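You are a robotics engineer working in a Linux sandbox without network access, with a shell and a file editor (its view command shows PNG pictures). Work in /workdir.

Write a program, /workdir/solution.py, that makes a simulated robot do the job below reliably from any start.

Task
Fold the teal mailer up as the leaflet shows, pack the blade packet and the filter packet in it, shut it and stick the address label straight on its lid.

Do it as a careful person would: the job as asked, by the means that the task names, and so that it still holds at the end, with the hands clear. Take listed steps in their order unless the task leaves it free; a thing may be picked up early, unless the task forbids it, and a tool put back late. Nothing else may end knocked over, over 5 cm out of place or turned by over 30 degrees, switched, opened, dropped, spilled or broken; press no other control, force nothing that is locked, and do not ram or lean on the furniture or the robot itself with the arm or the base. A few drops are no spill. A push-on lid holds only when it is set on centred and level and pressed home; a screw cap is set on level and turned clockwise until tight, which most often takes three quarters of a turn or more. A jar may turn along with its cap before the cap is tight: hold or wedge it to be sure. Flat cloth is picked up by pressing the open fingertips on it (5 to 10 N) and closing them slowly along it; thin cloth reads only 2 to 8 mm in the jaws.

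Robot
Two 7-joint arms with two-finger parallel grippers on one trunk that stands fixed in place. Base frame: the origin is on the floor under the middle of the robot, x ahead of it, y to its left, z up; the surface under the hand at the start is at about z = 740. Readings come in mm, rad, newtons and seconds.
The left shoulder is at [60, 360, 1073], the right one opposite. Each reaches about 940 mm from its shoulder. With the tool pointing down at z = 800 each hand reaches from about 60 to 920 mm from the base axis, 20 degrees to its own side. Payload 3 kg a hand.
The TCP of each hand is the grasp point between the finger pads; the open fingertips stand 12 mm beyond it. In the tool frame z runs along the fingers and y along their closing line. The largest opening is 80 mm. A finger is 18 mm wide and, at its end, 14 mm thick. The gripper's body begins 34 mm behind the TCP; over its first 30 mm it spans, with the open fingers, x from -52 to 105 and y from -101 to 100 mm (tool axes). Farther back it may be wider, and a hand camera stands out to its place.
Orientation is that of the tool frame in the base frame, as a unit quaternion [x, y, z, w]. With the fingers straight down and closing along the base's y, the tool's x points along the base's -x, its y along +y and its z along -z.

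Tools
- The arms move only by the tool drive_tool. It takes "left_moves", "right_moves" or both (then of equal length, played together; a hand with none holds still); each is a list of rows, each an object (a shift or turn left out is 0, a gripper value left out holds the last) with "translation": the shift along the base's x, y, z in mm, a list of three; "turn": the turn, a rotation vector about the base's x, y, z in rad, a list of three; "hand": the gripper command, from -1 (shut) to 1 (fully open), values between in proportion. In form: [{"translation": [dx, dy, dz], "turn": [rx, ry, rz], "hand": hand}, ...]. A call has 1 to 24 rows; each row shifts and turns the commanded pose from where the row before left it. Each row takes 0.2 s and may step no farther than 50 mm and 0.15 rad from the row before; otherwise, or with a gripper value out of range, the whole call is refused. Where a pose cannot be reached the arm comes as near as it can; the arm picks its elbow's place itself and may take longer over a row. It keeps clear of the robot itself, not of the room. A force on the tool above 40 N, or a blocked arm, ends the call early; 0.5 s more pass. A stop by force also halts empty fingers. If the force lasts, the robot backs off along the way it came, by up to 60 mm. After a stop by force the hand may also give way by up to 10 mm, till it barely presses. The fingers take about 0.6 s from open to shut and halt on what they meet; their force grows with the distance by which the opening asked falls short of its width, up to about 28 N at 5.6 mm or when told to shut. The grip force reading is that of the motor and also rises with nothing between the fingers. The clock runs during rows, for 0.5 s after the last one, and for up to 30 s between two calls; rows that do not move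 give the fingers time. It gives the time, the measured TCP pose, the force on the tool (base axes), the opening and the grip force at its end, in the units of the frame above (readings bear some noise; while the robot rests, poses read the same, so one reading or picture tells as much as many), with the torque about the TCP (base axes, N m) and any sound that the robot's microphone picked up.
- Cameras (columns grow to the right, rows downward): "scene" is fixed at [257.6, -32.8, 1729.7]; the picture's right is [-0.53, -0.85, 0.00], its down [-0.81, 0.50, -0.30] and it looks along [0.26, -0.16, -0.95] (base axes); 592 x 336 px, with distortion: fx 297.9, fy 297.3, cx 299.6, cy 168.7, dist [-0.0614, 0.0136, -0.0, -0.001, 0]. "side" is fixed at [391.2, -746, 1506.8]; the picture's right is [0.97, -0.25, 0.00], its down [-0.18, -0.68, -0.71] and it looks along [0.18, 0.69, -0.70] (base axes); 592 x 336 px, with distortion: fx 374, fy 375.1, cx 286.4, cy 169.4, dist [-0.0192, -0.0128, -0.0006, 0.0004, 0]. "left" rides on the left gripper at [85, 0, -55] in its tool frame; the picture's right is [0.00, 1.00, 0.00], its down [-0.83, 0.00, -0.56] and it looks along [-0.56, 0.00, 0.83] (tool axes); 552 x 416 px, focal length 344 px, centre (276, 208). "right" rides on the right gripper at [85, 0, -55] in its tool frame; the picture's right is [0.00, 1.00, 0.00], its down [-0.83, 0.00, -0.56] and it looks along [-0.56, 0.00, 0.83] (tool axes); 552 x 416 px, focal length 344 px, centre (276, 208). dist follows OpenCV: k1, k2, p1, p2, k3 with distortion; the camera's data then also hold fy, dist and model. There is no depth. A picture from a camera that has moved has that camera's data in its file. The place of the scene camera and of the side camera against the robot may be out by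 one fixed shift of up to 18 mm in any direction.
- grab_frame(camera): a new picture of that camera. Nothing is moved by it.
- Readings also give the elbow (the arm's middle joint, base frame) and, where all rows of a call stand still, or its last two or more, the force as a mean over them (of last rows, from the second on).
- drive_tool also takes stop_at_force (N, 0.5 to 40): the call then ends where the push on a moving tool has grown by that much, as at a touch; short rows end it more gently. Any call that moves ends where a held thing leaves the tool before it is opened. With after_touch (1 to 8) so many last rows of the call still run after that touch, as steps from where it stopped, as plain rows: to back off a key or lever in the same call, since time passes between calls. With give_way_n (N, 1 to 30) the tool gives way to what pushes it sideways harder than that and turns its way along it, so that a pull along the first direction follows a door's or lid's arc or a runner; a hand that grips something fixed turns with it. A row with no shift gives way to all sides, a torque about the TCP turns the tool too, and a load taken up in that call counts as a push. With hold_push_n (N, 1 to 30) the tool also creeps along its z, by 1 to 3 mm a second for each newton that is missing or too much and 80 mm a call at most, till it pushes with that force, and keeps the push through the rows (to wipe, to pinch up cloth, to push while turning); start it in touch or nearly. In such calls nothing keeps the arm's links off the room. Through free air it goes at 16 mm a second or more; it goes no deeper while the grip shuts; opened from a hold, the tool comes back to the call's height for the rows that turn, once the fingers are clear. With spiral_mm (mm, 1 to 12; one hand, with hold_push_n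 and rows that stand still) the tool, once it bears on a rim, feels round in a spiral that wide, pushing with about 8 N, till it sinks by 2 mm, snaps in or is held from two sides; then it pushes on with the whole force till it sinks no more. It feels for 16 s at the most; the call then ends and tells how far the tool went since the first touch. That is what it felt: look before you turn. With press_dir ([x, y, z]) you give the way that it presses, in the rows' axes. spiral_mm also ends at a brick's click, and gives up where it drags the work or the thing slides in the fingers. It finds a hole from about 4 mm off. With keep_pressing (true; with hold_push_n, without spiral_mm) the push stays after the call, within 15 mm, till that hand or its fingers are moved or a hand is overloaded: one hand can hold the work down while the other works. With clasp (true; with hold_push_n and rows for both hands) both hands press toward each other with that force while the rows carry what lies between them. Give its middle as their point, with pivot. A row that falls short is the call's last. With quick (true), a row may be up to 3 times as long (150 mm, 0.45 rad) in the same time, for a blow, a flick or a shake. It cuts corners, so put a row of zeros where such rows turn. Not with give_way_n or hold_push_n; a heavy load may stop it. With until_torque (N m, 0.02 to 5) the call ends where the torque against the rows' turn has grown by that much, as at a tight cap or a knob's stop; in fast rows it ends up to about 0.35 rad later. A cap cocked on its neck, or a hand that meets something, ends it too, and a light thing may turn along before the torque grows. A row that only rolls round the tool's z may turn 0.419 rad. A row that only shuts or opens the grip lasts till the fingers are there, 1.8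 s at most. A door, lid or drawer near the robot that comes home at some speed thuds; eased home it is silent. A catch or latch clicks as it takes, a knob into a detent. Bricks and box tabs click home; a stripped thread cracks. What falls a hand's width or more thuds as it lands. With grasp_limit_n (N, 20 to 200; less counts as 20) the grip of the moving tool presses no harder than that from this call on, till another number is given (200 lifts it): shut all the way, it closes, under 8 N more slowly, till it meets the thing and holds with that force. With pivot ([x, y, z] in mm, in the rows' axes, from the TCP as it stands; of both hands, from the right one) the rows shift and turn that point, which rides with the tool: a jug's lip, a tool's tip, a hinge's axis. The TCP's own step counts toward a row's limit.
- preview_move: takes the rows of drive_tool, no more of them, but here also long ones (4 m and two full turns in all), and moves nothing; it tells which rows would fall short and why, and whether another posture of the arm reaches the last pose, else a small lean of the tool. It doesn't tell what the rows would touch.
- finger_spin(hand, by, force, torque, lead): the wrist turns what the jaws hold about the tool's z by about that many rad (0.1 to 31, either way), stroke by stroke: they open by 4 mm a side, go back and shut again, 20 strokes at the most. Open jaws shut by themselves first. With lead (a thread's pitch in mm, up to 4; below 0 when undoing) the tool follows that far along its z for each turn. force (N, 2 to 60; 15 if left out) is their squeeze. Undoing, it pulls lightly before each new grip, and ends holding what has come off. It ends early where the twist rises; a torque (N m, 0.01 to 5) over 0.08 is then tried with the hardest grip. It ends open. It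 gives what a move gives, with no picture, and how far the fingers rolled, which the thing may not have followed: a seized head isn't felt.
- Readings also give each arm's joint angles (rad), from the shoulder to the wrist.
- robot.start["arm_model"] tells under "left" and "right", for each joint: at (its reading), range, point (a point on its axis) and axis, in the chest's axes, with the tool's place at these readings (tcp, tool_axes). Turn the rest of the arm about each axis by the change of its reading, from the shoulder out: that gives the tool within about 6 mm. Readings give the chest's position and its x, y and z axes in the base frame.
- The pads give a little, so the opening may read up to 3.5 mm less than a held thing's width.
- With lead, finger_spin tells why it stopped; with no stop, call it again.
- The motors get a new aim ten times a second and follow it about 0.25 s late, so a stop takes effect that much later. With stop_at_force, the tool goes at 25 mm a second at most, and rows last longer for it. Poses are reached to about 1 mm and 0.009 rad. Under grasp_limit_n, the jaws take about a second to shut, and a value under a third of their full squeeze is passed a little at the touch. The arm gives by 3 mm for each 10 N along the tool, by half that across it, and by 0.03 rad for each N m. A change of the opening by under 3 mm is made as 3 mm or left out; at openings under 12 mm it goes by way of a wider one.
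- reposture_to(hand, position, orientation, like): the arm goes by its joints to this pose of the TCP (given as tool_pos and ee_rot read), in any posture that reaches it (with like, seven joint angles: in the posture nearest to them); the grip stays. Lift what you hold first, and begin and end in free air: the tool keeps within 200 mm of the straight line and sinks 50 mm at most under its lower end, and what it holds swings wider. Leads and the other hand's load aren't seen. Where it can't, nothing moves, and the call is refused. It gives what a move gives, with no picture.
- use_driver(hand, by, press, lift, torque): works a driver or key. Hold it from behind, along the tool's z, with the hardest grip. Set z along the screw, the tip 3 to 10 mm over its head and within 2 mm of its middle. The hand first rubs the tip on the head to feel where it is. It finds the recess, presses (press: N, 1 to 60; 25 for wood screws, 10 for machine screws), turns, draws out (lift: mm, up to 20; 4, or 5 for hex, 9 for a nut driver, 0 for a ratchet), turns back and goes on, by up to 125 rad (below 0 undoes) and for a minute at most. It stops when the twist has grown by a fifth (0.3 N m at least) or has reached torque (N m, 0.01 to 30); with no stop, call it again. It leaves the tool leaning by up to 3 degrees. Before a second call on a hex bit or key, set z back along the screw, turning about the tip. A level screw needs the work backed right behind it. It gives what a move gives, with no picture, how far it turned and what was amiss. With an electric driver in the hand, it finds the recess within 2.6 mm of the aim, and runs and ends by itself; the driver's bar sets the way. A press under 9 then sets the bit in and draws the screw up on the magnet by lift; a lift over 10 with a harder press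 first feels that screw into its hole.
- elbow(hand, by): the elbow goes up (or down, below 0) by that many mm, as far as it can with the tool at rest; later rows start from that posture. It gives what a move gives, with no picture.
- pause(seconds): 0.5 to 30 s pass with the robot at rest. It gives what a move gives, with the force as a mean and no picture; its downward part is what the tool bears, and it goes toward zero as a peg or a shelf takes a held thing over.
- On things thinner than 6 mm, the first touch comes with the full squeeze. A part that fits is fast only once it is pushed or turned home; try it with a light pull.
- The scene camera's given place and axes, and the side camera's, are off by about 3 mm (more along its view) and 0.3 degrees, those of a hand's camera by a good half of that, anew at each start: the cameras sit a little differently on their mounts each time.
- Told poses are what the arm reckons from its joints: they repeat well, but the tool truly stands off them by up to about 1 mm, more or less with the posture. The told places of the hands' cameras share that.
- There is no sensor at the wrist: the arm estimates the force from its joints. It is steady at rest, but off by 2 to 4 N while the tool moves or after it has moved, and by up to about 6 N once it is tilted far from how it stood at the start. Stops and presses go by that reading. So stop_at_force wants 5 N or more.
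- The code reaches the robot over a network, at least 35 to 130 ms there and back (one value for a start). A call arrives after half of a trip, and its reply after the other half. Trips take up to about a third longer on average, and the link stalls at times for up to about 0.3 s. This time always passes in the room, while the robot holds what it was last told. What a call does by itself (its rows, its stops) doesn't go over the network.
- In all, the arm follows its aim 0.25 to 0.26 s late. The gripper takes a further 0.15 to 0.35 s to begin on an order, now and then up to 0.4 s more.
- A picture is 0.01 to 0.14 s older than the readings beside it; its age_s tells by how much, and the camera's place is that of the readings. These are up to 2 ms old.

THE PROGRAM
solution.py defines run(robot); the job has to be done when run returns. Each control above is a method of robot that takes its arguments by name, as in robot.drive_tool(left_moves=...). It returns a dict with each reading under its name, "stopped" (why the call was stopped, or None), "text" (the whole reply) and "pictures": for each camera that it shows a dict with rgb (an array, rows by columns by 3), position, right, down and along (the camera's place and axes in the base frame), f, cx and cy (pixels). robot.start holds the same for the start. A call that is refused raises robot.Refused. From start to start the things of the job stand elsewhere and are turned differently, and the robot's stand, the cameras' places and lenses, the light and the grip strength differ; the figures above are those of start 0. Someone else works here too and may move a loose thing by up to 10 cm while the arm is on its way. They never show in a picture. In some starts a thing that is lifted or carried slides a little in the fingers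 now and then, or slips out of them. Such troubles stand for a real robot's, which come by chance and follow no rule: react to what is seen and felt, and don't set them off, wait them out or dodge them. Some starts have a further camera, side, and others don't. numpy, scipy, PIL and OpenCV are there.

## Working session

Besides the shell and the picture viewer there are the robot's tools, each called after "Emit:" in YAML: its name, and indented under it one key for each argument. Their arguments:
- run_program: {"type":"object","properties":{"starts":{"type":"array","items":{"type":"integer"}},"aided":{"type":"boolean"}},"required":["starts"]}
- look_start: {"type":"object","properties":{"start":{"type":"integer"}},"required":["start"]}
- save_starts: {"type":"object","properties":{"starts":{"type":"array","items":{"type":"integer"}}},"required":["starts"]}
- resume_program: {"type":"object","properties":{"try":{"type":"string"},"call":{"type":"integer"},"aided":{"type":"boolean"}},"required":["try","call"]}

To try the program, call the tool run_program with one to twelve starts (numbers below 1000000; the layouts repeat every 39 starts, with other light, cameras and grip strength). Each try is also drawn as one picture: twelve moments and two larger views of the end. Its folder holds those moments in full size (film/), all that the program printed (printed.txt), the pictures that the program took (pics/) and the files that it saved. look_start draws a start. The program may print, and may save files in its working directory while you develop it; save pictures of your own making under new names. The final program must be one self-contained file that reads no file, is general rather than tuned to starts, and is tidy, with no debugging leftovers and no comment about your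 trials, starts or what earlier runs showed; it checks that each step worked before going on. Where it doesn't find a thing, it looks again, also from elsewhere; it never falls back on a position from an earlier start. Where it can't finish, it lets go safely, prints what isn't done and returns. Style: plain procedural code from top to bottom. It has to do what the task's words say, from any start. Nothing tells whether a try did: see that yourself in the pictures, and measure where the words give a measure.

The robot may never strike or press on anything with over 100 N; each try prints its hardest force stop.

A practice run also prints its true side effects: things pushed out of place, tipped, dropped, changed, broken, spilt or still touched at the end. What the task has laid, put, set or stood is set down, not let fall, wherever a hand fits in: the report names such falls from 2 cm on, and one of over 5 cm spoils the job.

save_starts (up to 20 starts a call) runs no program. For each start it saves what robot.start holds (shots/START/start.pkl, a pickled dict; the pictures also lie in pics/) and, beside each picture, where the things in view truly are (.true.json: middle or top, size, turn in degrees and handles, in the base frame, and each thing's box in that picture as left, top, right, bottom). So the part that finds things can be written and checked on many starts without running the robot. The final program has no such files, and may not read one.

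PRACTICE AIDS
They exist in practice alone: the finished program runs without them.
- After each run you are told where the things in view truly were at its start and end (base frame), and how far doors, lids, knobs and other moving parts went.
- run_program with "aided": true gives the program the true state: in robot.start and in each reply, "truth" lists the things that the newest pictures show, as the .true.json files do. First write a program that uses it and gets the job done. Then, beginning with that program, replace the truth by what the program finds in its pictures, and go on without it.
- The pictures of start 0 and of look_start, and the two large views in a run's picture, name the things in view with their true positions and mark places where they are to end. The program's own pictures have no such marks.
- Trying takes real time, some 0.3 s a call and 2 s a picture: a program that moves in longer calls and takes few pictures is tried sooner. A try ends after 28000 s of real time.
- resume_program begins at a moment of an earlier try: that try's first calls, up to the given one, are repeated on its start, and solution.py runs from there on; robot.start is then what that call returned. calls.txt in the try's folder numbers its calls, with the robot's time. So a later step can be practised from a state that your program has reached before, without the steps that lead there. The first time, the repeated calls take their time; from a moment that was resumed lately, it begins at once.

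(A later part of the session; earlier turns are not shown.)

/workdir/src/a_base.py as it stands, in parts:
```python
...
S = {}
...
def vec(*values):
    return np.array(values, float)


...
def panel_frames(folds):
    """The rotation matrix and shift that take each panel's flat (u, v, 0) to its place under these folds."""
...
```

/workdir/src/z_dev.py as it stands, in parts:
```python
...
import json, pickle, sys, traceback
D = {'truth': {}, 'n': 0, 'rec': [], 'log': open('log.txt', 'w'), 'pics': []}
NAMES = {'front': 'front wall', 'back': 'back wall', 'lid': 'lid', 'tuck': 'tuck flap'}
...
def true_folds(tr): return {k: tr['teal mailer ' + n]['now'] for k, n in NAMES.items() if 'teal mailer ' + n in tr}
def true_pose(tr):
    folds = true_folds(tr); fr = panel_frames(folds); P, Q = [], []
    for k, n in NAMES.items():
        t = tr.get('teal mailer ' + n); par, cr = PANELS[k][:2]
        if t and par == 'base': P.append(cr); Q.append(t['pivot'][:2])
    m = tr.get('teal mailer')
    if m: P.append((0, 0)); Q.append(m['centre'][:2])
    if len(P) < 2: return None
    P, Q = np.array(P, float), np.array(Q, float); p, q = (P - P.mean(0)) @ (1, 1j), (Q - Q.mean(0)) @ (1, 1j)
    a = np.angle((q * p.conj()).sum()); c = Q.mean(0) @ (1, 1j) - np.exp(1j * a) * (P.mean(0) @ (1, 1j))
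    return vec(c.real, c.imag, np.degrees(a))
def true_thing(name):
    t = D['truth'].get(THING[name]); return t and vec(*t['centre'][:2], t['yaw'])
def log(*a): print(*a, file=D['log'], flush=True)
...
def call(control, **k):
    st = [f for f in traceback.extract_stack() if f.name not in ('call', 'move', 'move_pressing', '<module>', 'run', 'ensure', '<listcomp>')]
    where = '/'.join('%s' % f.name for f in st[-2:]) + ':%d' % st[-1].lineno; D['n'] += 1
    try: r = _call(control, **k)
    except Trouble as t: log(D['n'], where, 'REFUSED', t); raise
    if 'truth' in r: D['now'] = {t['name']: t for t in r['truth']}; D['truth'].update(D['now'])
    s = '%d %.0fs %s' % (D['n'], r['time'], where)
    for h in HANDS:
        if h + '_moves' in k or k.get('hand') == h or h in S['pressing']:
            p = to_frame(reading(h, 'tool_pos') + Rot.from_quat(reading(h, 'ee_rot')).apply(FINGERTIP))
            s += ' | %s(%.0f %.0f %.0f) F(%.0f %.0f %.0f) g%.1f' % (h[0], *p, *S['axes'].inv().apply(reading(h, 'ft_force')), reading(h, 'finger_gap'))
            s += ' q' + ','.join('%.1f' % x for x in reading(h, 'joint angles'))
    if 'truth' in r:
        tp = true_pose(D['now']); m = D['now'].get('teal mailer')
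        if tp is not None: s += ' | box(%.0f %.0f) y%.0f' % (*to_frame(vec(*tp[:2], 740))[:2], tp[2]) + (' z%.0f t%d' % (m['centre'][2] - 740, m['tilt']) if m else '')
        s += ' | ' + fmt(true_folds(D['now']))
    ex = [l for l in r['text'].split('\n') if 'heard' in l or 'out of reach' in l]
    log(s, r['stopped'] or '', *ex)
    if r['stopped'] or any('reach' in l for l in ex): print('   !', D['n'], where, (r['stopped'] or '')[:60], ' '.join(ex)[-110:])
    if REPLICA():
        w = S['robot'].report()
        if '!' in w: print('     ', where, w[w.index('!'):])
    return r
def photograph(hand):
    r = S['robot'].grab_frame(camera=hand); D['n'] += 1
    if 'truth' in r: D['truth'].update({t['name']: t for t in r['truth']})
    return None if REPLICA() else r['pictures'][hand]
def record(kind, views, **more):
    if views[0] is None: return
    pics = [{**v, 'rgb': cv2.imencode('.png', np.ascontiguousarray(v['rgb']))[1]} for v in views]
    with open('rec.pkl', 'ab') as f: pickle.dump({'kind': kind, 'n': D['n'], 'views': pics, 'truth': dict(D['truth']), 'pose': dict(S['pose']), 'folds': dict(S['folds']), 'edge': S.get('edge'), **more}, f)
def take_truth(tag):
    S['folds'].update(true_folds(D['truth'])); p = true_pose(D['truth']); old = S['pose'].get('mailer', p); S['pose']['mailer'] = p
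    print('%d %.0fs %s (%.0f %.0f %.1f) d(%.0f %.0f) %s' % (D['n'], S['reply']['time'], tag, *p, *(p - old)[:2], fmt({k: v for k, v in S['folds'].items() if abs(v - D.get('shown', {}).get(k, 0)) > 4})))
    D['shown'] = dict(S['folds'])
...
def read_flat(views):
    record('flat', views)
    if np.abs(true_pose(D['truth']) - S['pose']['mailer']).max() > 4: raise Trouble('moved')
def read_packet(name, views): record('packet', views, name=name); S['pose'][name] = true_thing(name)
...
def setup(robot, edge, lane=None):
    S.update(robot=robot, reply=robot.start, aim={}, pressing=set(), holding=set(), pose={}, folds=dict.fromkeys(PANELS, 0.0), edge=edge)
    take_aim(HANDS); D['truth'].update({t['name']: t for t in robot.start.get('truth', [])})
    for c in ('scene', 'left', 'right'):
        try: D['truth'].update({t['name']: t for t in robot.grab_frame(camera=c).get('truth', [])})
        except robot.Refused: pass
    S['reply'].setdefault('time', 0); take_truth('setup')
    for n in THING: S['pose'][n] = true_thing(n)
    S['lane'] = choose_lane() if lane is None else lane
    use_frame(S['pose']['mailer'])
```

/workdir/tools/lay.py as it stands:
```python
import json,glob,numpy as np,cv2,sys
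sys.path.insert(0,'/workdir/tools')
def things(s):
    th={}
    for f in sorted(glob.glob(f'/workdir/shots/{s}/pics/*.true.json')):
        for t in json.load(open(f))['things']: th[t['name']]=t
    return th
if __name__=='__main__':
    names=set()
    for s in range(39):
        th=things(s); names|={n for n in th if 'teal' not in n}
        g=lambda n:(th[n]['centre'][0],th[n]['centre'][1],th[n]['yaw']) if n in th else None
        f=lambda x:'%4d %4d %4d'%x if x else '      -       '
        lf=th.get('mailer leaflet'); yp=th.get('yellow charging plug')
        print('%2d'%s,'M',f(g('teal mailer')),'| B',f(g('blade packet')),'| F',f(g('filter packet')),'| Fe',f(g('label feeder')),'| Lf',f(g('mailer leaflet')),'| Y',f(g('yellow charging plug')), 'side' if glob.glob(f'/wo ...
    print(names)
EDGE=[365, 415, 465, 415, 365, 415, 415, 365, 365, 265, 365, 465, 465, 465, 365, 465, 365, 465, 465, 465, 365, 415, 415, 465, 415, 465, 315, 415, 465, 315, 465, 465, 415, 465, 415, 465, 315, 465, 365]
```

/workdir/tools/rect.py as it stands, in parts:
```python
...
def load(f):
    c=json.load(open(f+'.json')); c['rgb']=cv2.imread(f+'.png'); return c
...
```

```bash
cd /workdir; python - <<'E'
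s=open('src/z_dev.py').read()
s=s.replace("D['now'] = {t['name']: t for t in r['truth']}; D['truth'].update(D['now'])","D['now'] = {t['name']: t for t in r['truth']}; D['truth'].update(D['now'])")
s=s.replace("    if 'truth' in r: D['truth'].update({t['name']: t for t in r['truth']})\n","    if 'truth' in r: D['now'].update({t['name']: t for t in r['truth']}); D['truth'].update(D['now'])\n")
s=s.replace("p = true_pose(D['truth']); old","p = true_pose(D['now']); old").replace("true_pose(D['truth']) - S","true_pose(D['now']) - S")
s=s.replace("'truth': dict(D['truth']),","'truth': dict(D['truth']), 'now': dict(D['now']),").replace("D = {'truth': {},","D = {'truth': {}, 'now': {},")
s=s.replace("        except robot.Refused: pass\n","        except robot.Refused: pass\n    D['now'] = dict(D['truth'])\n")
open('src/z_dev.py','w').write(s)
E
cat > tools/recs.py <<'E'
import pickle,cv2,numpy as np,sys
def recs(run):
    out=[]
    with open(f'/workdir/runs/{run}/rec.pkl','rb') as f:
        while True:
            try: r=pickle.load(f)
            except EOFError: break
            for v in r['views']: v['rgb']=cv2.imdecode(v['rgb'],1)
            r['run']=run; out.append(r)
    return out
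def sheet(ims,path,cols=3,scale=1):
    h=max(i.shape[0] for i in ims); w=max(i.shape[1] for i in ims); rows=-(-len(ims)//cols); S=np.zeros((rows*h,cols*w,3),np.uint8)
    for k,i in enumerate(ims): S[k//cols*h:k//cols*h+i.shape[0],k%cols*w:k%cols*w+i.shape[1]]=i
    cv2.imwrite(path,cv2.resize(S,None,fx=scale,fy=scale,interpolation=cv2.INTER_AREA if scale<1 else cv2.INTER_CUBIC)[...,::-1])
E
python - <<'E'
import sys; sys.path.insert(0,'/workdir/tools')
from recs import *
R=recs('053_start9'); print([(r['kind'],r['n']) for r in R])
sheet(R[0]['views']+[R[2]['views'][0],R[3]['views'][0]],'/workdir/out/a.png')
print({k:v for k,v in R[0]['truth']['filter packet'].items()}); print(R[0]['truth'].keys())
E
```

```text
[('table', 11), ('packet', 14), ('packet', 22), ('packet', 25), ('mailer', 35), ('packet', 38), ('mailer', 47), ('packet', 50), ('mailer', 59), ('packet', 62), ('mailer', 71)]Traceback (most recent call last):
  File "<stdin>", line 4, in <module>
  File "/workdir/tools/recs.py", line 12, in sheet
    h=max(i.shape[0] for i in ims); w=max(i.shape[1] for i in ims); rows=-(-len(ims)//cols); S=np.zeros((rows*h,cols*w,3),np.uint8)
  File "/workdir/tools/recs.py", line 12, in <genexpr>
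    h=max(i.shape[0] for i in ims); w=max(i.shape[1] for i in ims); rows=-(-len(ims)//cols); S=np.zeros((rows*h,cols*w,3),np.uint8)
          ^^^^^^^
AttributeError: 'dict' object has no attribute 'shape'
```

View /workdir/out/a.png

```text
The path /workdir/out/a.png does not exist. Please provide a valid path.
```

```bash
cd /workdir; python - <<'E'
import sys; sys.path.insert(0,'/workdir/tools')
from recs import *
R=recs('053_start9')
sheet([v['rgb'] for v in R[0]['views']+[R[2]['views'][0],R[3]['views'][0]]],'/workdir/out/a.png')
print({k:v for k,v in R[0]['truth']['filter packet'].items()}); print([k for k in R[0]['truth'] if 'teal' not in k])
E
```

```text
{'name': 'filter packet', 'centre': [640.0, 225.0, 748.0], 'size': [62.0, 42.0, 17.0], 'yaw': 93.0, 'tilt': 0, 'foot_top_z': [740.0, 757.0]}
['blade packet', 'filter packet', 'address label', 'label feeder', 'mailer leaflet', 'yellow charging plug', 'red charging lead', 'white data plug']
```

View /workdir/out/a.png

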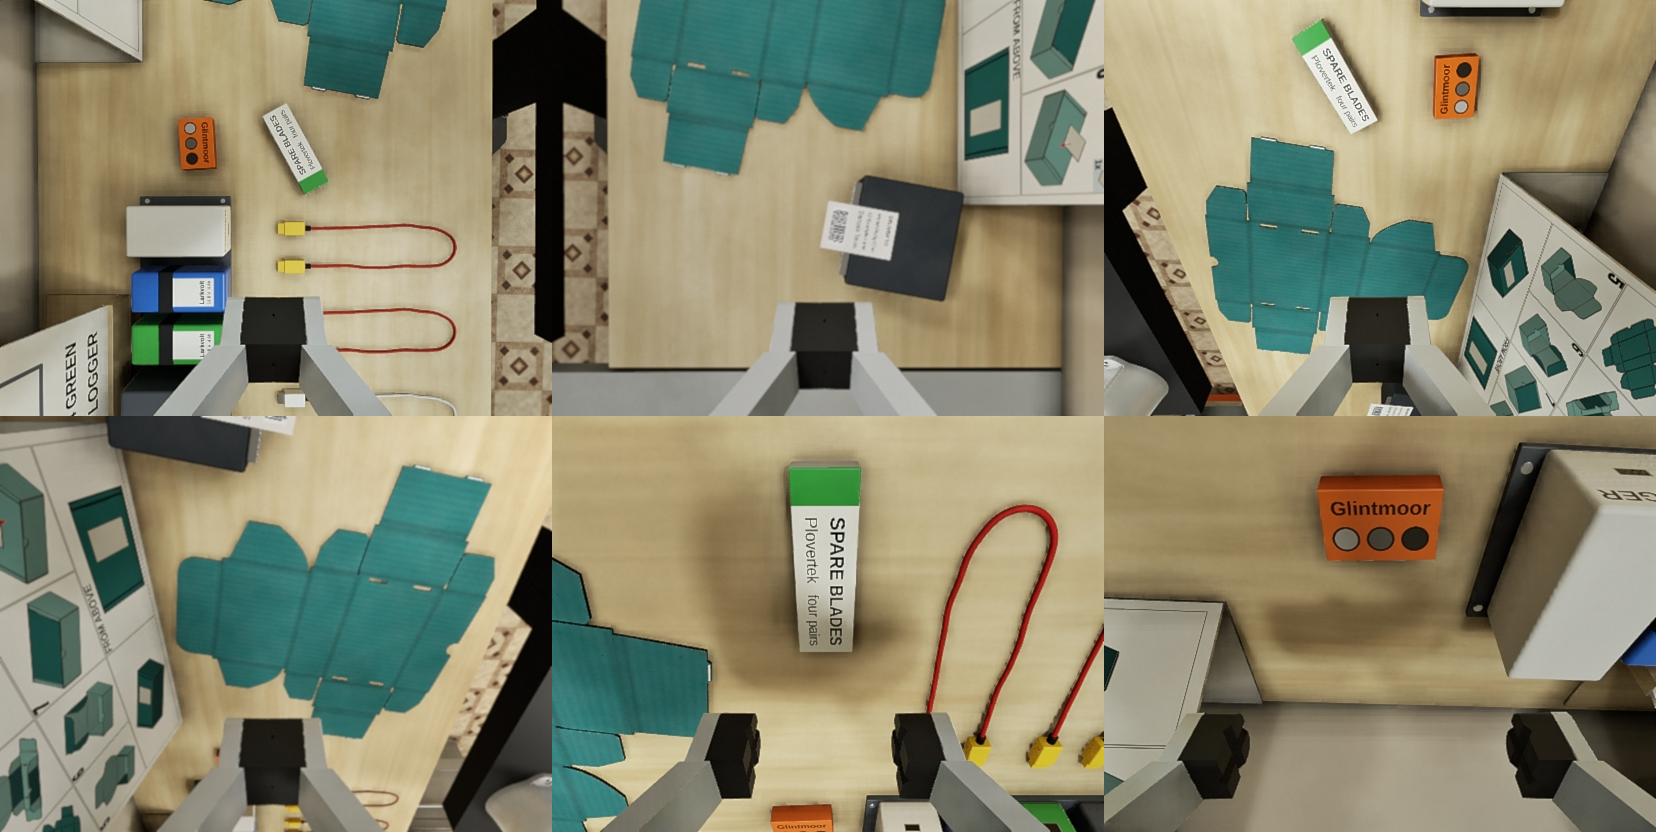

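```bash
cd /workdir
cat > tools/L <<'E'
#!/bin/bash
awk -v a=$2 -v b=$3 '$1>=a && $1<=b' /workdir/runs/$1/log.txt | sed 's/ q[-0-9.,]*//g' | cut -c1-${4:-190}
E
chmod +x tools/L; tools/mkdev
```

```text
1179 solution.py
```

Emit:
run_program:
  starts: [31,23,33,26]
  aided: true

```text
start 31: the program crashed; ended at 435 s after 213 calls; force stops 0; side effects: none; picture: runs/054_start31/film.png
truly, at the start (base frame, mm): teal mailer middle [595.0, -122.0, 741.0], turned -90.0 degrees; blade packet middle [574.0, 214.0, 748.0], turned 47.0 degrees; teal mailer inside top [599.0, -122.0, 743.0], turned -90.0 degrees; filter packet middle [721.0, 181.0, 748.0], turned -72.0 degrees; address label middle [614.0, -404.0, 815.0], turned -94.0 degrees; teal mailer right front ear middle [514.0, -231.0, 741.0], turned to -0.0 degrees (shut 90.0, open 0.0); teal mailer right outer wall middle [595.0, -240.0, 741.0], turned to -0.0 degrees (shut 90.0, open 0.0); teal mailer right wall top middle [596.0, -272.0, 741.0], turned to 0.0 degrees (shut 90.0, open 0.0); teal mailer right inner wall middle [596.0, -304.0, 741.0], turned to 0.0 degrees (shut 90.0, open 0.0); teal mailer left inner wall middle [594.0, 59.0, 741.0], turned to 0.0 degrees (shut 90.0, open 0.0); teal mailer front wall middle [512.0, -123.0, 741.0], turned to 0.0 degrees (shut 90.0, open 0.0); teal mailer left wall top middle [594.0, 28.0, 741.0], turned to 0.0 degrees (shut 90.0, open 0.0); label feeder middle [659.0, -407.0, 777.0], turned -94.0 degrees; teal mailer left front ear middle [512.0, -14.0, 741.0], turned to -0.0 degrees (shut 90.0, open 0.0); teal mailer right back ear middle [677.0, -230.0, 741.0], turned to 0.0 degrees (shut 90.0, open 0.0); teal mailer left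 outer wall middle [594.0, -5.0, 741.0], turned to -0.0 degrees (shut 90.0, open 0.0)
truly, at the end (base frame, mm): teal mailer middle [616.0, -48.0, 741.0], turned 90.0 degrees; blade packet middle [546.0, 215.0, 748.0], turned 0.0 degrees; teal mailer inside top [612.0, -48.0, 743.0], turned 90.0 degrees; filter packet middle [735.0, 215.0, 748.0], turned -180.0 degrees; address label middle [614.0, -404.0, 815.0], turned -94.0 degrees; teal mailer left lid wing middle [490.0, -125.0, 814.0], turned to 92.5 degrees (shut 90.0, open 0.0); teal mailer right lid wing middle [490.0, 27.0, 814.0], turned to 91.5 degrees (shut 90.0, open 0.0); teal mailer right back ear middle [553.0, 60.0, 768.0], turned to -0.2 degrees (shut 90.0, open 0.0); teal mailer left back ear middle [554.0, -157.0, 768.0], turned to -0.2 degrees (shut 90.0, open 0.0); label feeder middle [659.0, -407.0, 777.0], turned -94.0 degrees; teal mailer right inner wall middle [615.0, 133.0, 742.0], turned to -0.0 degrees (shut 90.0, open 0.0); teal mailer left inner wall middle [617.0, -230.0, 742.0], turned to -0.0 degrees (shut 90.0, open 0.0); teal mailer right wall top middle [615.0, 101.0, 742.0], turned to 0.0 degrees (shut 90.0, open 0.0); teal mailer left wall top middle [617.0, -198.0, 742.0], turned to -0.0 degrees (shut 90.0, open 0.0); teal mailer right front ear middle [680.0, 57.0, 769.0], turned to -29.3 degrees (shut 90.0, open 0.0); teal mailer left front ear middle [681.0, -154.0, 769.0], turned to -29.3 degrees (shut 90.0, open 0.0)
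truly, parts that move: teal mailer right front ear turns from 90 (shut) to 0 (open) degrees: -0 at the start, -54.2 to -0 on the way, -29.3 at the end; teal mailer right outer wall turns from 90 (shut) to 0 (open) degrees: -0 at the start, -0 to 0.9 on the way, 0.1 at the end; teal mailer right wall top turns from 90 (shut) to 0 (open) degrees: 0 at the start, 0 to 0 on the way, 0 at the end; teal mailer right inner wall turns from 90 (shut) to 0 (open) degrees: 0 at the start, 0 to 0 on the way, -0 at the end; teal mailer left inner wall turns from 90 (shut) to 0 (open) degrees: 0 at the start, 0 to 0 on the way, -0 at the end; teal mailer front wall turns from 90 (shut) to 0 (open) degrees: 0 at the start, 0 to 153.5 on the way, 91 at the end; teal mailer left wall top turns from 90 (shut) to 0 (open) degrees: 0 at the start, 0 to 0 on the way, -0 at the end; teal mailer left front ear turns from 90 (shut) to 0 (open) degrees: -0 at the start, -54.2 to 0.1 on the way, -29.3 at the end
11 16s table (595 -122 -90.0) d(0 0) 
edge 465 {'mailer': [595.0, -122.0, -90.0], 'blade': [574.0, 214.0, 47.0], 'filter': [721.0, 181.0, -72.0], 'feeder': [659.0, -407.0, -94.0], 'label': [614.0, -404.0, -94.0]}
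Trouble with making room by the filter packet: the packet is not in the fingers
35 53s look_again (595 -122 -89.7) d(-0 -0) 
52 79s run (595 -122 -89.7) d(0 0) 
69 98s bring (589 -78 -86.4) d(-6 -16) 
87 120s bring (549 -51 -90.6) d(-0 -3) 
107 178s fold_at_edge (552 -50 -90.7) d(3 1) fr=92 fe+=-30 fe-=-30
123 213s turn_round (705 -47 89.4) d(-2 1) 
142 268s fold_at_edge (707 -47 88.7) d(2 -0) tu=102
165 320s fold_wing (710 -47 88.7) d(3 0) w+=92
188 373s fold_wing (712 -47 88.7) d(2 0) w-=92
Traceback (most recent call last):
  File "solution.py", line 1079, in run
    fold_mailer()
    ~~~~~~~~~~~^^
  File "solution.py", line 1061, in fold_mailer
    ensure('folding the back wall', lambda: folds['back'] > 58, fold_back_wall)
    ~~~~~~^^^^^^^^^^^^^^^^^^^^^^^^^^^^^^^^^^^^^^^^^^^^^^^^^^^^^^^^^^^^^^^^^^^^^
  File "solution.py", line 1039, in ensure
    step(*arguments)
    ~~~~^^^^^^^^^^^^
  File "solution.py", line 682, in fold_back_wall
    look({'back': 73, 'lid': -80, 'tuck': 94})
    ~~~~^^^^^^^^^^^^^^^^^^^^^^^^^^^^^^^^^^^^^^
  File "solution.py", line 383, in look
    read_mailer(views_from_both_sides(*middle[:2]), expected or {})
    ~~~~~~~~~~~^^^^^^^^^^^^^^^^^^^^^^^^^^^^^^^^^^^^^^^^^^^^^^^^^^^^
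  File "solution.py", line 1160, in read_mailer
    record('mailer', views, expected=expected); take_truth(traceback.extract_stack()[-3].name)
                                                ~~~~~~~~~~^^^^^^^^^^^^^^^^^^^^^^^^^^^^^^^^^^^^
  File "solution.py", line 1152, in take_truth
    print('%d %.0fs %s (%.0f %.0f %.1f) d(%.0f %.0f) %s' % (D['n'], S['reply']['time'], tag, *p, *(p - old)[:2], fmt({k: v for k, v in S['folds'].items() if abs(v - D.get('shown', {}).get(k, 0)) > 4})))
                                                           ^^^^^^^^^^^^^^^^^^^^^^^^^^^^^^^^^^^^^^^^^^^^^^^^^^^^^^^^^^^^^^^^^^^^^^^^^^^^^^^^^^^^^^^^^^^^^^^^^^^^^^^^^^^^^^^^^^^^^^^^^^^^^^^^^^^^^^^^^^^^^^
TypeError: Value after * must be an iterable, not NoneType

start 23: the program crashed; ended at 433 s after 200 calls; force stops 0; side effects: none; picture: runs/054_start23/film.png
truly, at the start (base frame, mm): teal mailer middle [630.0, -22.0, 741.0], turned 52.0 degrees; blade packet middle [664.0, 245.0, 748.0], turned -87.0 degrees; teal mailer inside top [626.0, -19.0, 743.0], turned 52.0 degrees; filter packet middle [853.0, 243.0, 748.0], turned 180.0 degrees; address label middle [696.0, -330.0, 815.0], turned -90.0 degrees; red charging lead middle [603.0, 405.0, 743.0]; yellow charging plug middle [724.0, 381.0, 746.0], turned -90.0 degrees; yellow charging plug middle [724.0, 429.0, 746.0], turned -90.0 degrees; teal mailer right lid wing middle [559.0, 157.0, 741.0], turned to 0.0 degrees (shut 90.0, open 0.0); teal mailer left inner wall middle [519.0, -166.0, 741.0], turned to 0.0 degrees (shut 90.0, open 0.0); teal mailer left wall top middle [538.0, -141.0, 741.0], turned to 0.0 degrees (shut 90.0, open 0.0); red charging lead middle [603.0, 513.0, 743.0]; teal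 mailer left outer wall middle [558.0, -115.0, 741.0], turned to -0.0 degrees (shut 90.0, open 0.0); yellow charging plug middle [724.0, 489.0, 746.0], turned -90.0 degrees; teal mailer left front ear middle [628.0, -158.0, 741.0], turned to -0.0 degrees (shut 90.0, open 0.0); teal mailer right back ear middle [631.0, 114.0, 741.0], turned to 0.0 degrees (shut 90.0, open 0.0)
truly, at the end (base frame, mm): teal mailer middle [616.0, -18.0, 741.0], turned 90.0 degrees; blade packet middle [544.0, 245.0, 748.0], turned 0.0 degrees; teal mailer inside top [612.0, -18.0, 743.0], turned 90.0 degrees; filter packet middle [735.0, 246.0, 748.0], turned 180.0 degrees; address label middle [696.0, -330.0, 815.0], turned -90.0 degrees; teal mailer left lid wing middle [492.0, -95.0, 814.0], turned to 93.4 degrees (shut 90.0, open 0.0); teal mailer right lid wing middle [491.0, 57.0, 814.0], turned to 92.8 degrees (shut 90.0, open 0.0); teal mailer left back ear middle [554.0, -127.0, 768.0], turned to -1.4 degrees (shut 90.0, open 0.0); teal mailer right back ear middle [554.0, 90.0, 768.0], turned to -1.4 degrees (shut 90.0, open 0.0); teal mailer right inner wall middle [616.0, 163.0, 742.0], turned to -0.0 degrees (shut 90.0, open 0.0); teal mailer left inner wall middle [617.0, -200.0, 742.0], turned to -0.0 degrees (shut 90.0, open 0.0); teal mailer right wall top middle [616.0, 131.0, 742.0], turned to -0.0 degrees (shut 90.0, open 0.0); teal mailer left wall top middle [617.0, -168.0, 742.0], turned to 0.0 degrees (shut 90.0, open 0.0); teal mailer right front ear middle [680.0, 88.0, 769.0], turned to -23.2 degrees (shut 90.0, open 0.0); teal mailer left front ear middle [680.0, -125.0, 769.0], turned to -23.2 degrees (shut 90.0, open 0.0); label feeder middle [742.0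, -330.0, 777.0], turned -90.0 degrees
truly, parts that move: teal mailer right lid wing turns from 90 (shut) to 0 (open) degrees: 0 at the start, 0 to 155.4 on the way, 92.8 at the end; teal mailer left inner wall turns from 90 (shut) to 0 (open) degrees: 0 at the start, 0 to 0 on the way, -0 at the end; teal mailer left wall top turns from 90 (shut) to 0 (open) degrees: 0 at the start, 0 to 0 on the way, 0 at the end; teal mailer left outer wall turns from 90 (shut) to 0 (open) degrees: -0 at the start, -0.2 to 1 on the way, 0.1 at the end; teal mailer left front ear turns from 90 (shut) to 0 (open) degrees: -0 at the start, -44.5 to -0 on the way, -23.2 at the end; teal mailer right back ear turns from 90 (shut) to 0 (open) degrees: 0 at the start, -1.4 to 0.3 on the way, -1.4 at the end; teal mailer left back ear turns from 90 (shut) to 0 (open) degrees: 0 at the start, -1.8 to 0.5 on the way, -1.4 at the end; teal mailer left lid wing turns from 90 (shut) to 0 (open) degrees: 0 at the start, 0 to 156.1 on the way, 93.4 at the end
11 17s table (630 -22 52.4) d(0 0) 
edge 465 {'mailer': [630.0, -22.0, 52.0], 'blade': [664.0, 245.0, -87.0], 'filter': [853.0, 243.0, 180.0], 'feeder': [742.0, -330.0, -90.0], 'label': [696.0, -330.0, -90.0]}
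39 56s run (630 -22 52.4) d(-0 0) 
58 83s bring (707 -25 88.1) d(0 -7) 
77 139s fold_at_edge (708 -26 88.0) d(1 -1) tu=104
93 174s turn_round (550 -17 -90.0) d(1 1) 
113 233s fold_at_edge (553 -17 -90.3) d(3 1) fr=90 fe+=-23 fe-=-23
129 268s turn_round (707 -16 89.7) d(-0 2) 
152 321s fold_wing (712 -17 89.0) d(5 -1) w+=93
175 373s fold_wing (714 -16 89.4) d(2 1) w-=93
Traceback (most recent call last):
  File "solution.py", line 1079, in run
    fold_mailer()
    ~~~~~~~~~~~^^
  File "solution.py", line 1061, in fold_mailer
    ensure('folding the back wall', lambda: folds['back'] > 58, fold_back_wall)
    ~~~~~~^^^^^^^^^^^^^^^^^^^^^^^^^^^^^^^^^^^^^^^^^^^^^^^^^^^^^^^^^^^^^^^^^^^^^
  File "solution.py", line 1039, in ensure
    step(*arguments)
    ~~~~^^^^^^^^^^^^
  File "solution.py", line 682, in fold_back_wall
    look({'back': 73, 'lid': -80, 'tuck': 94})
    ~~~~^^^^^^^^^^^^^^^^^^^^^^^^^^^^^^^^^^^^^^
  File "solution.py", line 383, in look
    read_mailer(views_from_both_sides(*middle[:2]), expected or {})
    ~~~~~~~~~~~^^^^^^^^^^^^^^^^^^^^^^^^^^^^^^^^^^^^^^^^^^^^^^^^^^^^
  File "solution.py", line 1160, in read_mailer
    record('mailer', views, expected=expected); take_truth(traceback.extract_stack()[-3].name)
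                                                ~~~~~~~~~~^^^^^^^^^^^^^^^^^^^^^^^^^^^^^^^^^^^^
  File "solution.py", line 1152, in take_truth
    print('%d %.0fs %s (%.0f %.0f %.1f) d(%.0f %.0f) %s' % (D['n'], S['reply']['time'], tag, *p, *(p - old)[:2], fmt({k: v for k, v in S['folds'].items() if abs(v - D.get('shown', {}).get(k, 0)) > 4})))
                                                           ^^^^^^^^^^^^^^^^^^^^^^^^^^^^^^^^^^^^^^^^^^^^^^^^^^^^^^^^^^^^^^^^^^^^^^^^^^^^^^^^^^^^^^^^^^^^^^^^^^^^^^^^^^^^^^^^^^^^^^^^^^^^^^^^^^^^^^^^^^^^^^
TypeError: Value after * must be an iterable, not NoneType

start 33: the program crashed; ended at 210 s after 128 calls; force stops 0; side effects: none; picture: runs/054_start33/film.png
truly, at the start (base frame, mm): teal mailer middle [568.0, 103.0, 741.0], turned -92.0 degrees; blade packet middle [696.0, 380.0, 748.0], turned 156.0 degrees; teal mailer inside top [572.0, 103.0, 743.0], turned -92.0 degrees; filter packet middle [721.0, 280.0, 748.0], turned -122.0 degrees; address label middle [640.0, -256.0, 815.0], turned -54.0 degrees; label feeder middle [677.0, -229.0, 777.0], turned -54.0 degrees; teal mailer left inner wall middle [575.0, 285.0, 741.0], turned to 0.0 degrees (shut 90.0, open 0.0); teal mailer left wall top middle [574.0, 253.0, 741.0], turned to 0.0 degrees (shut 90.0, open 0.0); teal mailer left outer wall middle [573.0, 221.0, 741.0], turned to -0.0 degrees (shut 90.0, open 0.0); teal mailer right inner wall middle [561.0, -78.0, 741.0], turned to 0.0 degrees (shut 90.0, open 0.0); teal mailer left front ear middle [491.0, 215.0, 741.0], turned to -0.0 degrees (shut 90.0, open 0.0); teal mailer left back ear middle [654.0, 209.0, 741.0], turned to 0.0 degrees (shut 90.0, open 0.0); teal mailer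 right wall top middle [563.0, -47.0, 741.0], turned to 0.0 degrees (shut 90.0, open 0.0); red charging lead middle [603.0, 505.0, 743.0]; teal mailer right outer wall middle [564.0, -14.0, 741.0], turned to -0.0 degrees (shut 90.0, open 0.0); teal mailer right back ear middle [646.0, -8.0, 741.0], turned to 0.0 degrees (shut 90.0, open 0.0)
truly, at the end (base frame, mm): teal mailer middle [706.0, 123.0, 742.0], turned 90.0 degrees; blade packet middle [544.0, 388.0, 748.0], turned -180.0 degrees; teal mailer inside top [702.0, 122.0, 743.0], turned 90.0 degrees; filter packet middle [735.0, 388.0, 748.0], turned 179.0 degrees; label feeder middle [677.0, -229.0, 777.0], turned -54.0 degrees; teal mailer right inner wall middle [705.0, 304.0, 742.0], turned to -0.0 degrees (shut 90.0, open 0.0); teal mailer left inner wall middle [707.0, -59.0, 742.0], turned to -0.0 degrees (shut 90.0, open 0.0); teal mailer left back ear middle [625.0, 13.0, 742.0], turned to 0.2 degrees (shut 90.0, open 0.0); teal mailer right back ear middle [624.0, 231.0, 742.0], turned to 0.2 degrees (shut 90.0, open 0.0); teal mailer right wall top middle [705.0, 272.0, 742.0], turned to -0.0 degrees (shut 90.0, open 0.0); teal mailer left wall top middle [707.0, -27.0, 742.0], turned to -0.0 degrees (shut 90.0, open 0.0); red charging lead middle [603.0, 505.0, 743.0]; teal mailer left lid wing middle [542.0, 23.0, 742.0], turned to 0.0 degrees (shut 90.0, open 0.0); teal mailer right lid wing middle [541.0, 220.0, 742.0], turned to 0.2 degrees (shut 90.0, open 0.0); yellow charging plug middle [724.0, 481.0, 746.0], turned -90.0 degrees; teal mailer left outer wall middle [707.0, 5.0, 742.0], turned to 0.2 degrees (shut 90.0, open 0.0)
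truly, parts that move: teal mailer left inner wall turns from 90 (shut) to 0 (open) degrees: 0 at the start, 0 to 0 on the way, -0 at the end; teal mailer left wall top turns from 90 (shut) to 0 (open) degrees: 0 at the start, 0 to 0 on the way, -0 at the end; teal mailer left outer wall turns from 90 (shut) to 0 (open) degrees: -0 at the start, -0 to 1.1 on the way, 0.2 at the end; teal mailer right inner wall turns from 90 (shut) to 0 (open) degrees: 0 at the start, 0 to 0 on the way, -0 at the end; teal mailer left front ear turns from 90 (shut) to 0 (open) degrees: -0 at the start, -45.7 to -0 on the way, -23.9 at the end; teal mailer left back ear turns from 90 (shut) to 0 (open) degrees: 0 at the start, 0 to 0.2 on the way, 0.2 at the end; teal mailer right wall top turns from 90 (shut) to 0 (open) degrees: 0 at the start, 0 to 0 on the way, -0 at the end; teal mailer right outer wall turns from 90 (shut) to 0 (open) degrees: -0 at the start, -0 to 0.9 on the way, 0.2 at the end
{'mailer': [568.0, 103.0, -92.0], 'blade': [696.0, 380.0, 156.0], 'filter': [721.0, 280.0, -122.0], 'feeder': [677.0, -229.0, -54.0], 'label': [640.0, -256.0, -54.0]}
39 55s run (568 103 -92.0) d(0 0) 
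56 76s bring (567 143 -90.3) d(-3 -20) 
74 97s bring (558 134 -91.6) d(8 10) 
92 118s bring (550 125 -88.7) d(1 2) 
112 175s fold_at_edge (553 125 -88.4) d(3 -0) fr=90 fe+=-24 fe-=-24
Traceback (most recent call last):
  File "solution.py", line 1079, in run
    fold_mailer()
    ~~~~~~~~~~~^^
  File "solution.py", line 1057, in fold_mailer
    ensure(f'folding the {panel}', lambda: folds[panel] > 78, fold_at_edge, panel)
    ~~~~~~^^^^^^^^^^^^^^^^^^^^^^^^^^^^^^^^^^^^^^^^^^^^^^^^^^^^^^^^^^^^^^^^^^^^^^^^
  File "solution.py", line 1039, in ensure
    step(*arguments)
    ~~~~^^^^^^^^^^^^
  File "solution.py", line 602, in fold_at_edge
    bring_over_edge(panel)
    ~~~~~~~~~~~~~~~^^^^^^^
  File "solution.py", line 597, in bring_over_edge
    bring(*((end + 110.3, S['lane'], -90) if panel == 'front' else (end + 267.7, S['lane'], 90)), within)
    ~~~~~^^^^^^^^^^^^^^^^^^^^^^^^^^^^^^^^^^^^^^^^^^^^^^^^^^^^^^^^^^^^^^^^^^^^^^^^^^^^^^^^^^^^^^^^^^^^^^^^
  File "solution.py", line 581, in bring
    turn_round(nearer_hand(), handle, goal)
    ~~~~~~~~~~^^^^^^^^^^^^^^^^^^^^^^^^^^^^^
  File "solution.py", line 550, in turn_round
    look()
    ~~~~^^
  File "solution.py", line 383, in look
    read_mailer(views_from_both_sides(*middle[:2]), expected or {})
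    ~~~~~~~~~~~^^^^^^^^^^^^^^^^^^^^^^^^^^^^^^^^^^^^^^^^^^^^^^^^^^^^
  File "solution.py", line 1160, in read_mailer
    record('mailer', views, expected=expected); take_truth(traceback.extract_stack()[-3].name)
                                                ~~~~~~~~~~^^^^^^^^^^^^^^^^^^^^^^^^^^^^^^^^^^^^
  File "solution.py", line 1152, in take_truth
    print('%d %.0fs %s (%.0f %.0f %.1f) d(%.0f %.0f) %s' % (D['n'], S['reply']['time'], tag, *p, *(p - old)[:2], fmt({k: v for k, v in S['folds'].items() if abs(v - D.get('shown', {}).get(k, 0)) > 4})))
                                                           ^^^^^^^^^^^^^^^^^^^^^^^^^^^^^^^^^^^^^^^^^^^^^^^^^^^^^^^^^^^^^^^^^^^^^^^^^^^^^^^^^^^^^^^^^^^^^^^^^^^^^^^^^^^^^^^^^^^^^^^^^^^^^^^^^^^^^^^^^^^^^^
TypeError: Value after * must be an iterable, not NoneType

start 26: the program crashed; ended at 390 s after 183 calls; force stops 0; side effects: none; picture: runs/054_start26/film.png
truly, at the start (base frame, mm): teal mailer middle [433.0, -33.0, 741.0], turned -86.0 degrees; blade packet middle [571.0, 187.0, 748.0], turned 8.0 degrees; teal mailer inside top [437.0, -32.0, 743.0], turned -86.0 degrees; filter packet middle [383.0, 232.0, 748.0], turned -21.0 degrees; address label middle [570.0, -335.0, 815.0], turned -83.0 degrees; teal mailer right back ear middle [523.0, -135.0, 741.0], turned to 0.0 degrees (shut 90.0, open 0.0); teal mailer left inner wall middle [419.0, 148.0, 741.0], turned to 0.0 degrees (shut 90.0, open 0.0); teal mailer right lid wing middle [606.0, -118.0, 741.0], turned to 0.0 degrees (shut 90.0, open 0.0); teal mailer right wall top middle [445.0, -182.0, 741.0], turned to 0.0 degrees (shut 90.0, open 0.0); teal mailer right outer wall middle [443.0, -150.0, 741.0], turned to -0.0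 degrees (shut 90.0, open 0.0); label feeder middle [615.0, -330.0, 777.0], turned -83.0 degrees; teal mailer right inner wall middle [448.0, -214.0, 741.0], turned to 0.0 degrees (shut 90.0, open 0.0); teal mailer left wall top middle [422.0, 117.0, 741.0], turned to 0.0 degrees (shut 90.0, open 0.0); red charging lead middle [453.0, 355.0, 743.0]; yellow charging plug middle [574.0, 331.0, 746.0], turned -90.0 degrees; teal mailer left back ear middle [506.0, 82.0, 741.0], turned to 0.0 degrees (shut 90.0, open 0.0)
truly, at the end (base frame, mm): teal mailer middle [465.0, -12.0, 741.0], turned 90.0 degrees; blade packet middle [514.0, 253.0, 748.0], turned 0.0 degrees; teal mailer inside top [461.0, -12.0, 743.0], turned 90.0 degrees; filter packet middle [395.0, 252.0, 748.0], turned 1.0 degrees; address label middle [570.0, -335.0, 815.0], turned -83.0 degrees; teal mailer left lid wing middle [340.0, -88.0, 812.0], turned to 92.9 degrees (shut 90.0, open 0.0); teal mailer right lid wing middle [339.0, 64.0, 812.0], turned to 92.2 degrees (shut 90.0, open 0.0); teal mailer left back ear middle [403.0, -121.0, 768.0], turned to -1.4 degrees (shut 90.0, open 0.0); teal mailer right back ear middle [403.0, 97.0, 768.0], turned to -1.4 degrees (shut 90.0, open 0.0); teal mailer left inner wall middle [465.0, -194.0, 742.0], turned to -0.0 degrees (shut 90.0, open 0.0); teal mailer right inner wall middle [465.0, 170.0, 742.0], turned to -0.0 degrees (shut 90.0, open 0.0); teal mailer left wall top middle [465.0, -162.0, 742.0], turned to -0.0 degrees (shut 90.0, open 0.0); teal mailer right wall top middle [465.0, 138.0, 742.0], turned to -0.0 degrees (shut 90.0, open 0.0); teal mailer left front ear middle [531.0, -117.0, 769.0], turned to -31.5 degrees (shut 90.0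, open 0.0); teal mailer right front ear middle [531.0, 93.0, 769.0], turned to -31.5 degrees (shut 90.0, open 0.0); red charging lead middle [453.0, 355.0, 743.0]
truly, parts that move: teal mailer right back ear turns from 90 (shut) to 0 (open) degrees: 0 at the start, -1.4 to 0.2 on the way, -1.4 at the end; teal mailer left inner wall turns from 90 (shut) to 0 (open) degrees: 0 at the start, 0 to 0 on the way, -0 at the end; teal mailer right lid wing turns from 90 (shut) to 0 (open) degrees: 0 at the start, 0 to 154.3 on the way, 92.2 at the end; teal mailer right wall top turns from 90 (shut) to 0 (open) degrees: 0 at the start, 0 to 0 on the way, -0 at the end; teal mailer right outer wall turns from 90 (shut) to 0 (open) degrees: -0 at the start, -0 to 1 on the way, 0.1 at the end; teal mailer right inner wall turns from 90 (shut) to 0 (open) degrees: 0 at the start, 0 to 0 on the way, -0 at the end; teal mailer left wall top turns from 90 (shut) to 0 (open) degrees: 0 at the start, 0 to 0 on the way, -0 at the end; teal mailer left back ear turns from 90 (shut) to 0 (open) degrees: 0 at the start, -1.8 to 0.3 on the way, -1.4 at the end
11 16s table (433 -33 -85.5) d(0 0) 
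edge 315 {'mailer': [433.0, -33.0, -85.0], 'blade': [571.0, 187.0, 8.0], 'filter': [383.0, 232.0, -21.0], 'feeder': [615.0, -330.0, -83.0], 'label': [570.0, -335.0, -83.0]}
39 54s run (433 -33 -85.5) d(-0 0) 
57 75s bring (400 -11 -90.6) d(1 -0) 
77 132s fold_at_edge (403 -10 -90.6) d(3 1) fr=92 fe+=-32 fe-=-32
93 166s turn_round (557 -11 89.4) d(0 -0) 
112 221s fold_at_edge (558 -11 89.4) d(1 0) tu=104
135 274s fold_wing (561 -12 88.7) d(3 -1) w+=92
158 328s fold_wing (565 -11 89.4) d(4 1) w-=93
Traceback (most recent call last):
  File "solution.py", line 1079, in run
    fold_mailer()
    ~~~~~~~~~~~^^
  File "solution.py", line 1061, in fold_mailer
    ensure('folding the back wall', lambda: folds['back'] > 58, fold_back_wall)
    ~~~~~~^^^^^^^^^^^^^^^^^^^^^^^^^^^^^^^^^^^^^^^^^^^^^^^^^^^^^^^^^^^^^^^^^^^^^
  File "solution.py", line 1039, in ensure
    step(*arguments)
    ~~~~^^^^^^^^^^^^
  File "solution.py", line 682, in fold_back_wall
    look({'back': 73, 'lid': -80, 'tuck': 94})
    ~~~~^^^^^^^^^^^^^^^^^^^^^^^^^^^^^^^^^^^^^^
  File "solution.py", line 383, in look
    read_mailer(views_from_both_sides(*middle[:2]), expected or {})
    ~~~~~~~~~~~^^^^^^^^^^^^^^^^^^^^^^^^^^^^^^^^^^^^^^^^^^^^^^^^^^^^
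  File "solution.py", line 1160, in read_mailer
    record('mailer', views, expected=expected); take_truth(traceback.extract_stack()[-3].name)
                                                ~~~~~~~~~~^^^^^^^^^^^^^^^^^^^^^^^^^^^^^^^^^^^^
  File "solution.py", line 1152, in take_truth
    print('%d %.0fs %s (%.0f %.0f %.1f) d(%.0f %.0f) %s' % (D['n'], S['reply']['time'], tag, *p, *(p - old)[:2], fmt({k: v for k, v in S['folds'].items() if abs(v - D.get('shown', {}).get(k, 0)) > 4})))
                                                           ^^^^^^^^^^^^^^^^^^^^^^^^^^^^^^^^^^^^^^^^^^^^^^^^^^^^^^^^^^^^^^^^^^^^^^^^^^^^^^^^^^^^^^^^^^^^^^^^^^^^^^^^^^^^^^^^^^^^^^^^^^^^^^^^^^^^^^^^^^^^^^
TypeError: Value after * must be an iterable, not NoneType
```

```bash
cd /workdir; tools/L 054_start31 22 31; python - <<'E'
import sys; sys.path.insert(0,'/workdir/tools')
from lay import *
G={}; exec(open('src/a_base.py').read(),G)
N={'front': 'front wall', 'back': 'back wall', 'lid': 'lid', 'tuck': 'tuck flap'}
for _s, _n in ((1, 'right'), (-1, 'left')):
    for _k, _v in {'front ear': 'front ear', 'back ear': 'back ear', 'outer': 'outer wall', 'top': 'wall top', 'inner': 'inner wall', 'wing': 'lid wing'}.items(): N[_k, _s] = _n + ' ' + _v
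acc={}
for k in range(39):
    th=things(k); m=th['teal mailer']; y=np.radians(m['yaw']); R=np.array([[np.cos(y),np.sin(y)],[-np.sin(y),np.cos(y)]])
    for key,n in N.items():
        t=th.get('teal mailer '+n)
        if t: acc.setdefault(key,[]).append(R@(np.array(t['centre'][:2])-m['centre'][:2]))
print({k:np.mean(v,0).round(1).tolist() for k,v in acc.items()})
print(th['teal mailer lid'])
E
```

```text
23 37s move_aside/take_packet:822 | l(722 180 129) F(1 1 1) g79.9 | box(595 -122) y-90 z1 t0 |  
24 38s move_aside/take_packet:823 | l(722 181 129) F(2 1 1) g79.9 | box(595 -122) y-90 z1 t0 |  
26 40s move_aside/take_packet:827 | l(722 180 6) F(0 1 1) g79.9 | box(595 -122) y-89 z1 t0 |  
27 42s take_packet/grip:271 | l(722 180 6) F(-0 1 1) g0.0 | box(595 -122) y-89 z1 t0 |  
28 44s let_go/grip:271 | l(722 180 6) F(-0 1 1) g0.0 | box(595 -122) y-89 z1 t0 |  
29 45s withdraw/let_go:302 | l(722 180 85) F(0 0 1) g0.0 | box(595 -122) y-89 z1 t0 |  
30 46s withdraw/rise:281 | l(722 181 200) F(0 1 -0) g0.0 | box(595 -122) y-90 z1 t0 |  
31 49s stand_by/repose:286 | l(-240 5 310) F(-2 -0 1) g0.0 | box(-0 -0) y-90 z1 t0 |  
{'lid': [-0.2, 164.3], ('front ear', 1): [108.7, -81.7], ('back ear', 1): [108.5, 81.8], ('outer', 1): [117.6, 0.0], ('top', 1): [149.9, 0.1], ('inner', 1): [181.7, 0.1], ('back ear', -1): [-108.7, 81.5], ('wing', -1): [-98.2, 165.0], ('wing', 1): [98.1, 165.3], ('inner', -1): [-181.6, -0.3], ('outer', -1): [-117.5, -0.1], ('top', -1): [-149.9, -0.2], 'front': [0.0, -82.8], ('front ear', -1): [-108.5, -81.9], 'back': [-0.1, 83.2], 'tuck': [-0.4, 242.2]}Traceback (most recent call last):
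  File "<stdin>", line 14, in <module>
KeyError: 'teal mailer lid'
```

```bash
cd /workdir; python - <<'E'
s=open('src/z_dev.py').read()
i=s.index("def true_pose"); j=s.index("def true_thing")
s=s[:i]+"""MIDDLE = {'lid': (0, 164.3), 'front': (0, -82.8), 'back': (0, 83.2), 'tuck': (0, 242.2)}
for _s in (1, -1): MIDDLE.update({('front ear', _s): (_s * 108.6, -81.8), ('back ear', _s): (_s * 108.6, 81.7), ('outer', _s): (_s * 117.6, 0), ('top', _s): (_s * 149.9, 0), ('inner', _s): (_s * 181.7, 0), ('wing', _s): (_s * 98.2, 165.1)})
def true_pose(tr):
    folds = {**true_folds(D['truth']), **true_folds(tr)}; fr = panel_frames(folds); P, Q = [], []
    for k, n in NAMES.items():
        t = tr.get('teal mailer ' + n)
        if t: P.append((fr[k][1] + fr[k][0] @ vec(*MIDDLE[k], 0))[:2]); Q.append(t['centre'][:2])
    m = tr.get('teal mailer')
    if m and abs(folds.get('lid', 0) - 0) < 200 and 'teal mailer inside' in tr: pass
    if len(P) < 2: return None
    P, Q = np.array(P, float), np.array(Q, float); p, q = (P - P.mean(0)) @ (1, 1j), (Q - Q.mean(0)) @ (1, 1j)
    a = np.angle((q * p.conj()).sum()); c = Q.mean(0) @ (1, 1j) - np.exp(1j * a) * (P.mean(0) @ (1, 1j))
    return vec(c.real, c.imag, np.degrees(a))
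"""+s[j:]
s=s.replace("    m = tr.get('teal mailer')\n    if m and abs(folds.get('lid', 0) - 0) < 200 and 'teal mailer inside' in tr: pass\n","")
s+="""
_run = run
def run(robot):
    try: _run(robot)
    except Exception as e: print('CRASH', repr(e), [(f.name, f.lineno) for f in traceback.extract_tb(e.__traceback__)][-4:])
"""
open('src/z_dev.py','w').write(s)
E
python - <<'E'
import sys; sys.path.insert(0,'/workdir/tools')
from recs import *
G={}; import os; os.chdir('/tmp'); exec(''.join(open('/workdir/src/'+f).read() for f in('a_base.py','b_vision.py','c_steps.py','d_run.py','z_dev.py')),G)
R=recs('054_start31')
for r in R:
    G['D']['truth']=r['truth']; m=r['now'].get('teal mailer'); p=G['true_pose'](r['now'])
    print(r['kind'],r['n'],r['now'].get('filter packet',{}).get('centre'),r['now'].get('filter packet',{}).get('yaw'),None if p is None else p.round(1),m and (m['centre'],m['yaw']),len([k for k in r['now'] if 'teal' in k]))
sheet([v['rgb'] for r in R[2:6] for v in r['views']][:3]+[v['rgb'] for v in R[-1]['views']+R[-2]['views'][:1]],'/workdir/out/a.png')
E
```

```text
table 11 [721.0, 181.0, 748.0] -72.0 [ 594.9 -122.3  -89.7] ([595.0, -122.0, 741.0], -90.0) 10
packet 14 [721.0, 181.0, 748.0] -72.0 [ 594.6 -122.3  -89.8] ([595.0, -122.0, 741.0], -90.0) 8
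packet 22 [721.0, 181.0, 748.0] -72.0 [ 594.6 -122.3  -89.8] ([595.0, -122.0, 741.0], -90.0) 8
packet 25 [721.0, 181.0, 748.0] -72.0 [ 594.6 -122.3  -89.7] ([595.0, -122.0, 741.0], -90.0) 9
mailer 35 [748.0, 238.0, 748.0] -75.0 [ 594.8 -122.2  -89.7] ([595.0, -122.0, 741.0], -90.0) 12
packet 38 [748.0, 238.0, 748.0] -75.0 [ 594.7 -122.3  -89.7] ([595.0, -122.0, 741.0], -90.0) 8
packet 46 [735.0, 215.0, 748.0] -180.0 [ 594.9 -122.3  -89.6] ([595.0, -122.0, 741.0], -90.0) 7
mailer 52 [735.0, 215.0, 748.0] -180.0 [ 594.8 -122.2  -89.7] ([595.0, -122.0, 741.0], -90.0) 12
flat 57 [735.0, 215.0, 748.0] -180.0 [ 594.7 -122.2  -89.6] ([595.0, -122.0, 741.0], -90.0) 12
mailer 69 [735.0, 215.0, 748.0] -180.0 [588.5 -77.5 -86.4] ([589.0, -78.0, 741.0], -86.0) 11
flat 74 [735.0, 215.0, 748.0] -180.0 [588.6 -77.5 -86.3] ([589.0, -78.0, 741.0], -86.0) 13
mailer 87 [735.0, 215.0, 748.0] -180.0 [548.8 -50.7 -90.6] ([549.0, -51.0, 742.0], -91.0) 10
mailer 107 [735.0, 215.0, 748.0] -180.0 [552.  -49.6 -90.9] ([552.0, -50.0, 742.0], -91.0) 12
mailer 123 [735.0, 215.0, 748.0] -180.0 [705.5 -46.6  89.4] ([705.0, -47.0, 742.0], 89.0) 12
mailer 142 [735.0, 215.0, 748.0] -180.0 [706.7 -46.5  89.3] ([707.0, -47.0, 742.0], 89.0) 11
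mailer 165 [735.0, 215.0, 748.0] -180.0 [709.9 -46.9  89. ] ([710.0, -47.0, 742.0], 89.0) 11
mailer 188 [735.0, 215.0, 748.0] -180.0 [711.8 -47.   88.9] ([712.0, -47.0, 742.0], 89.0) 11
mailer 213 [735.0, 215.0, 748.0] -180.0 [615.8 -48.5  90.3] ([616.0, -48.0, 741.0], 90.0) 12
```

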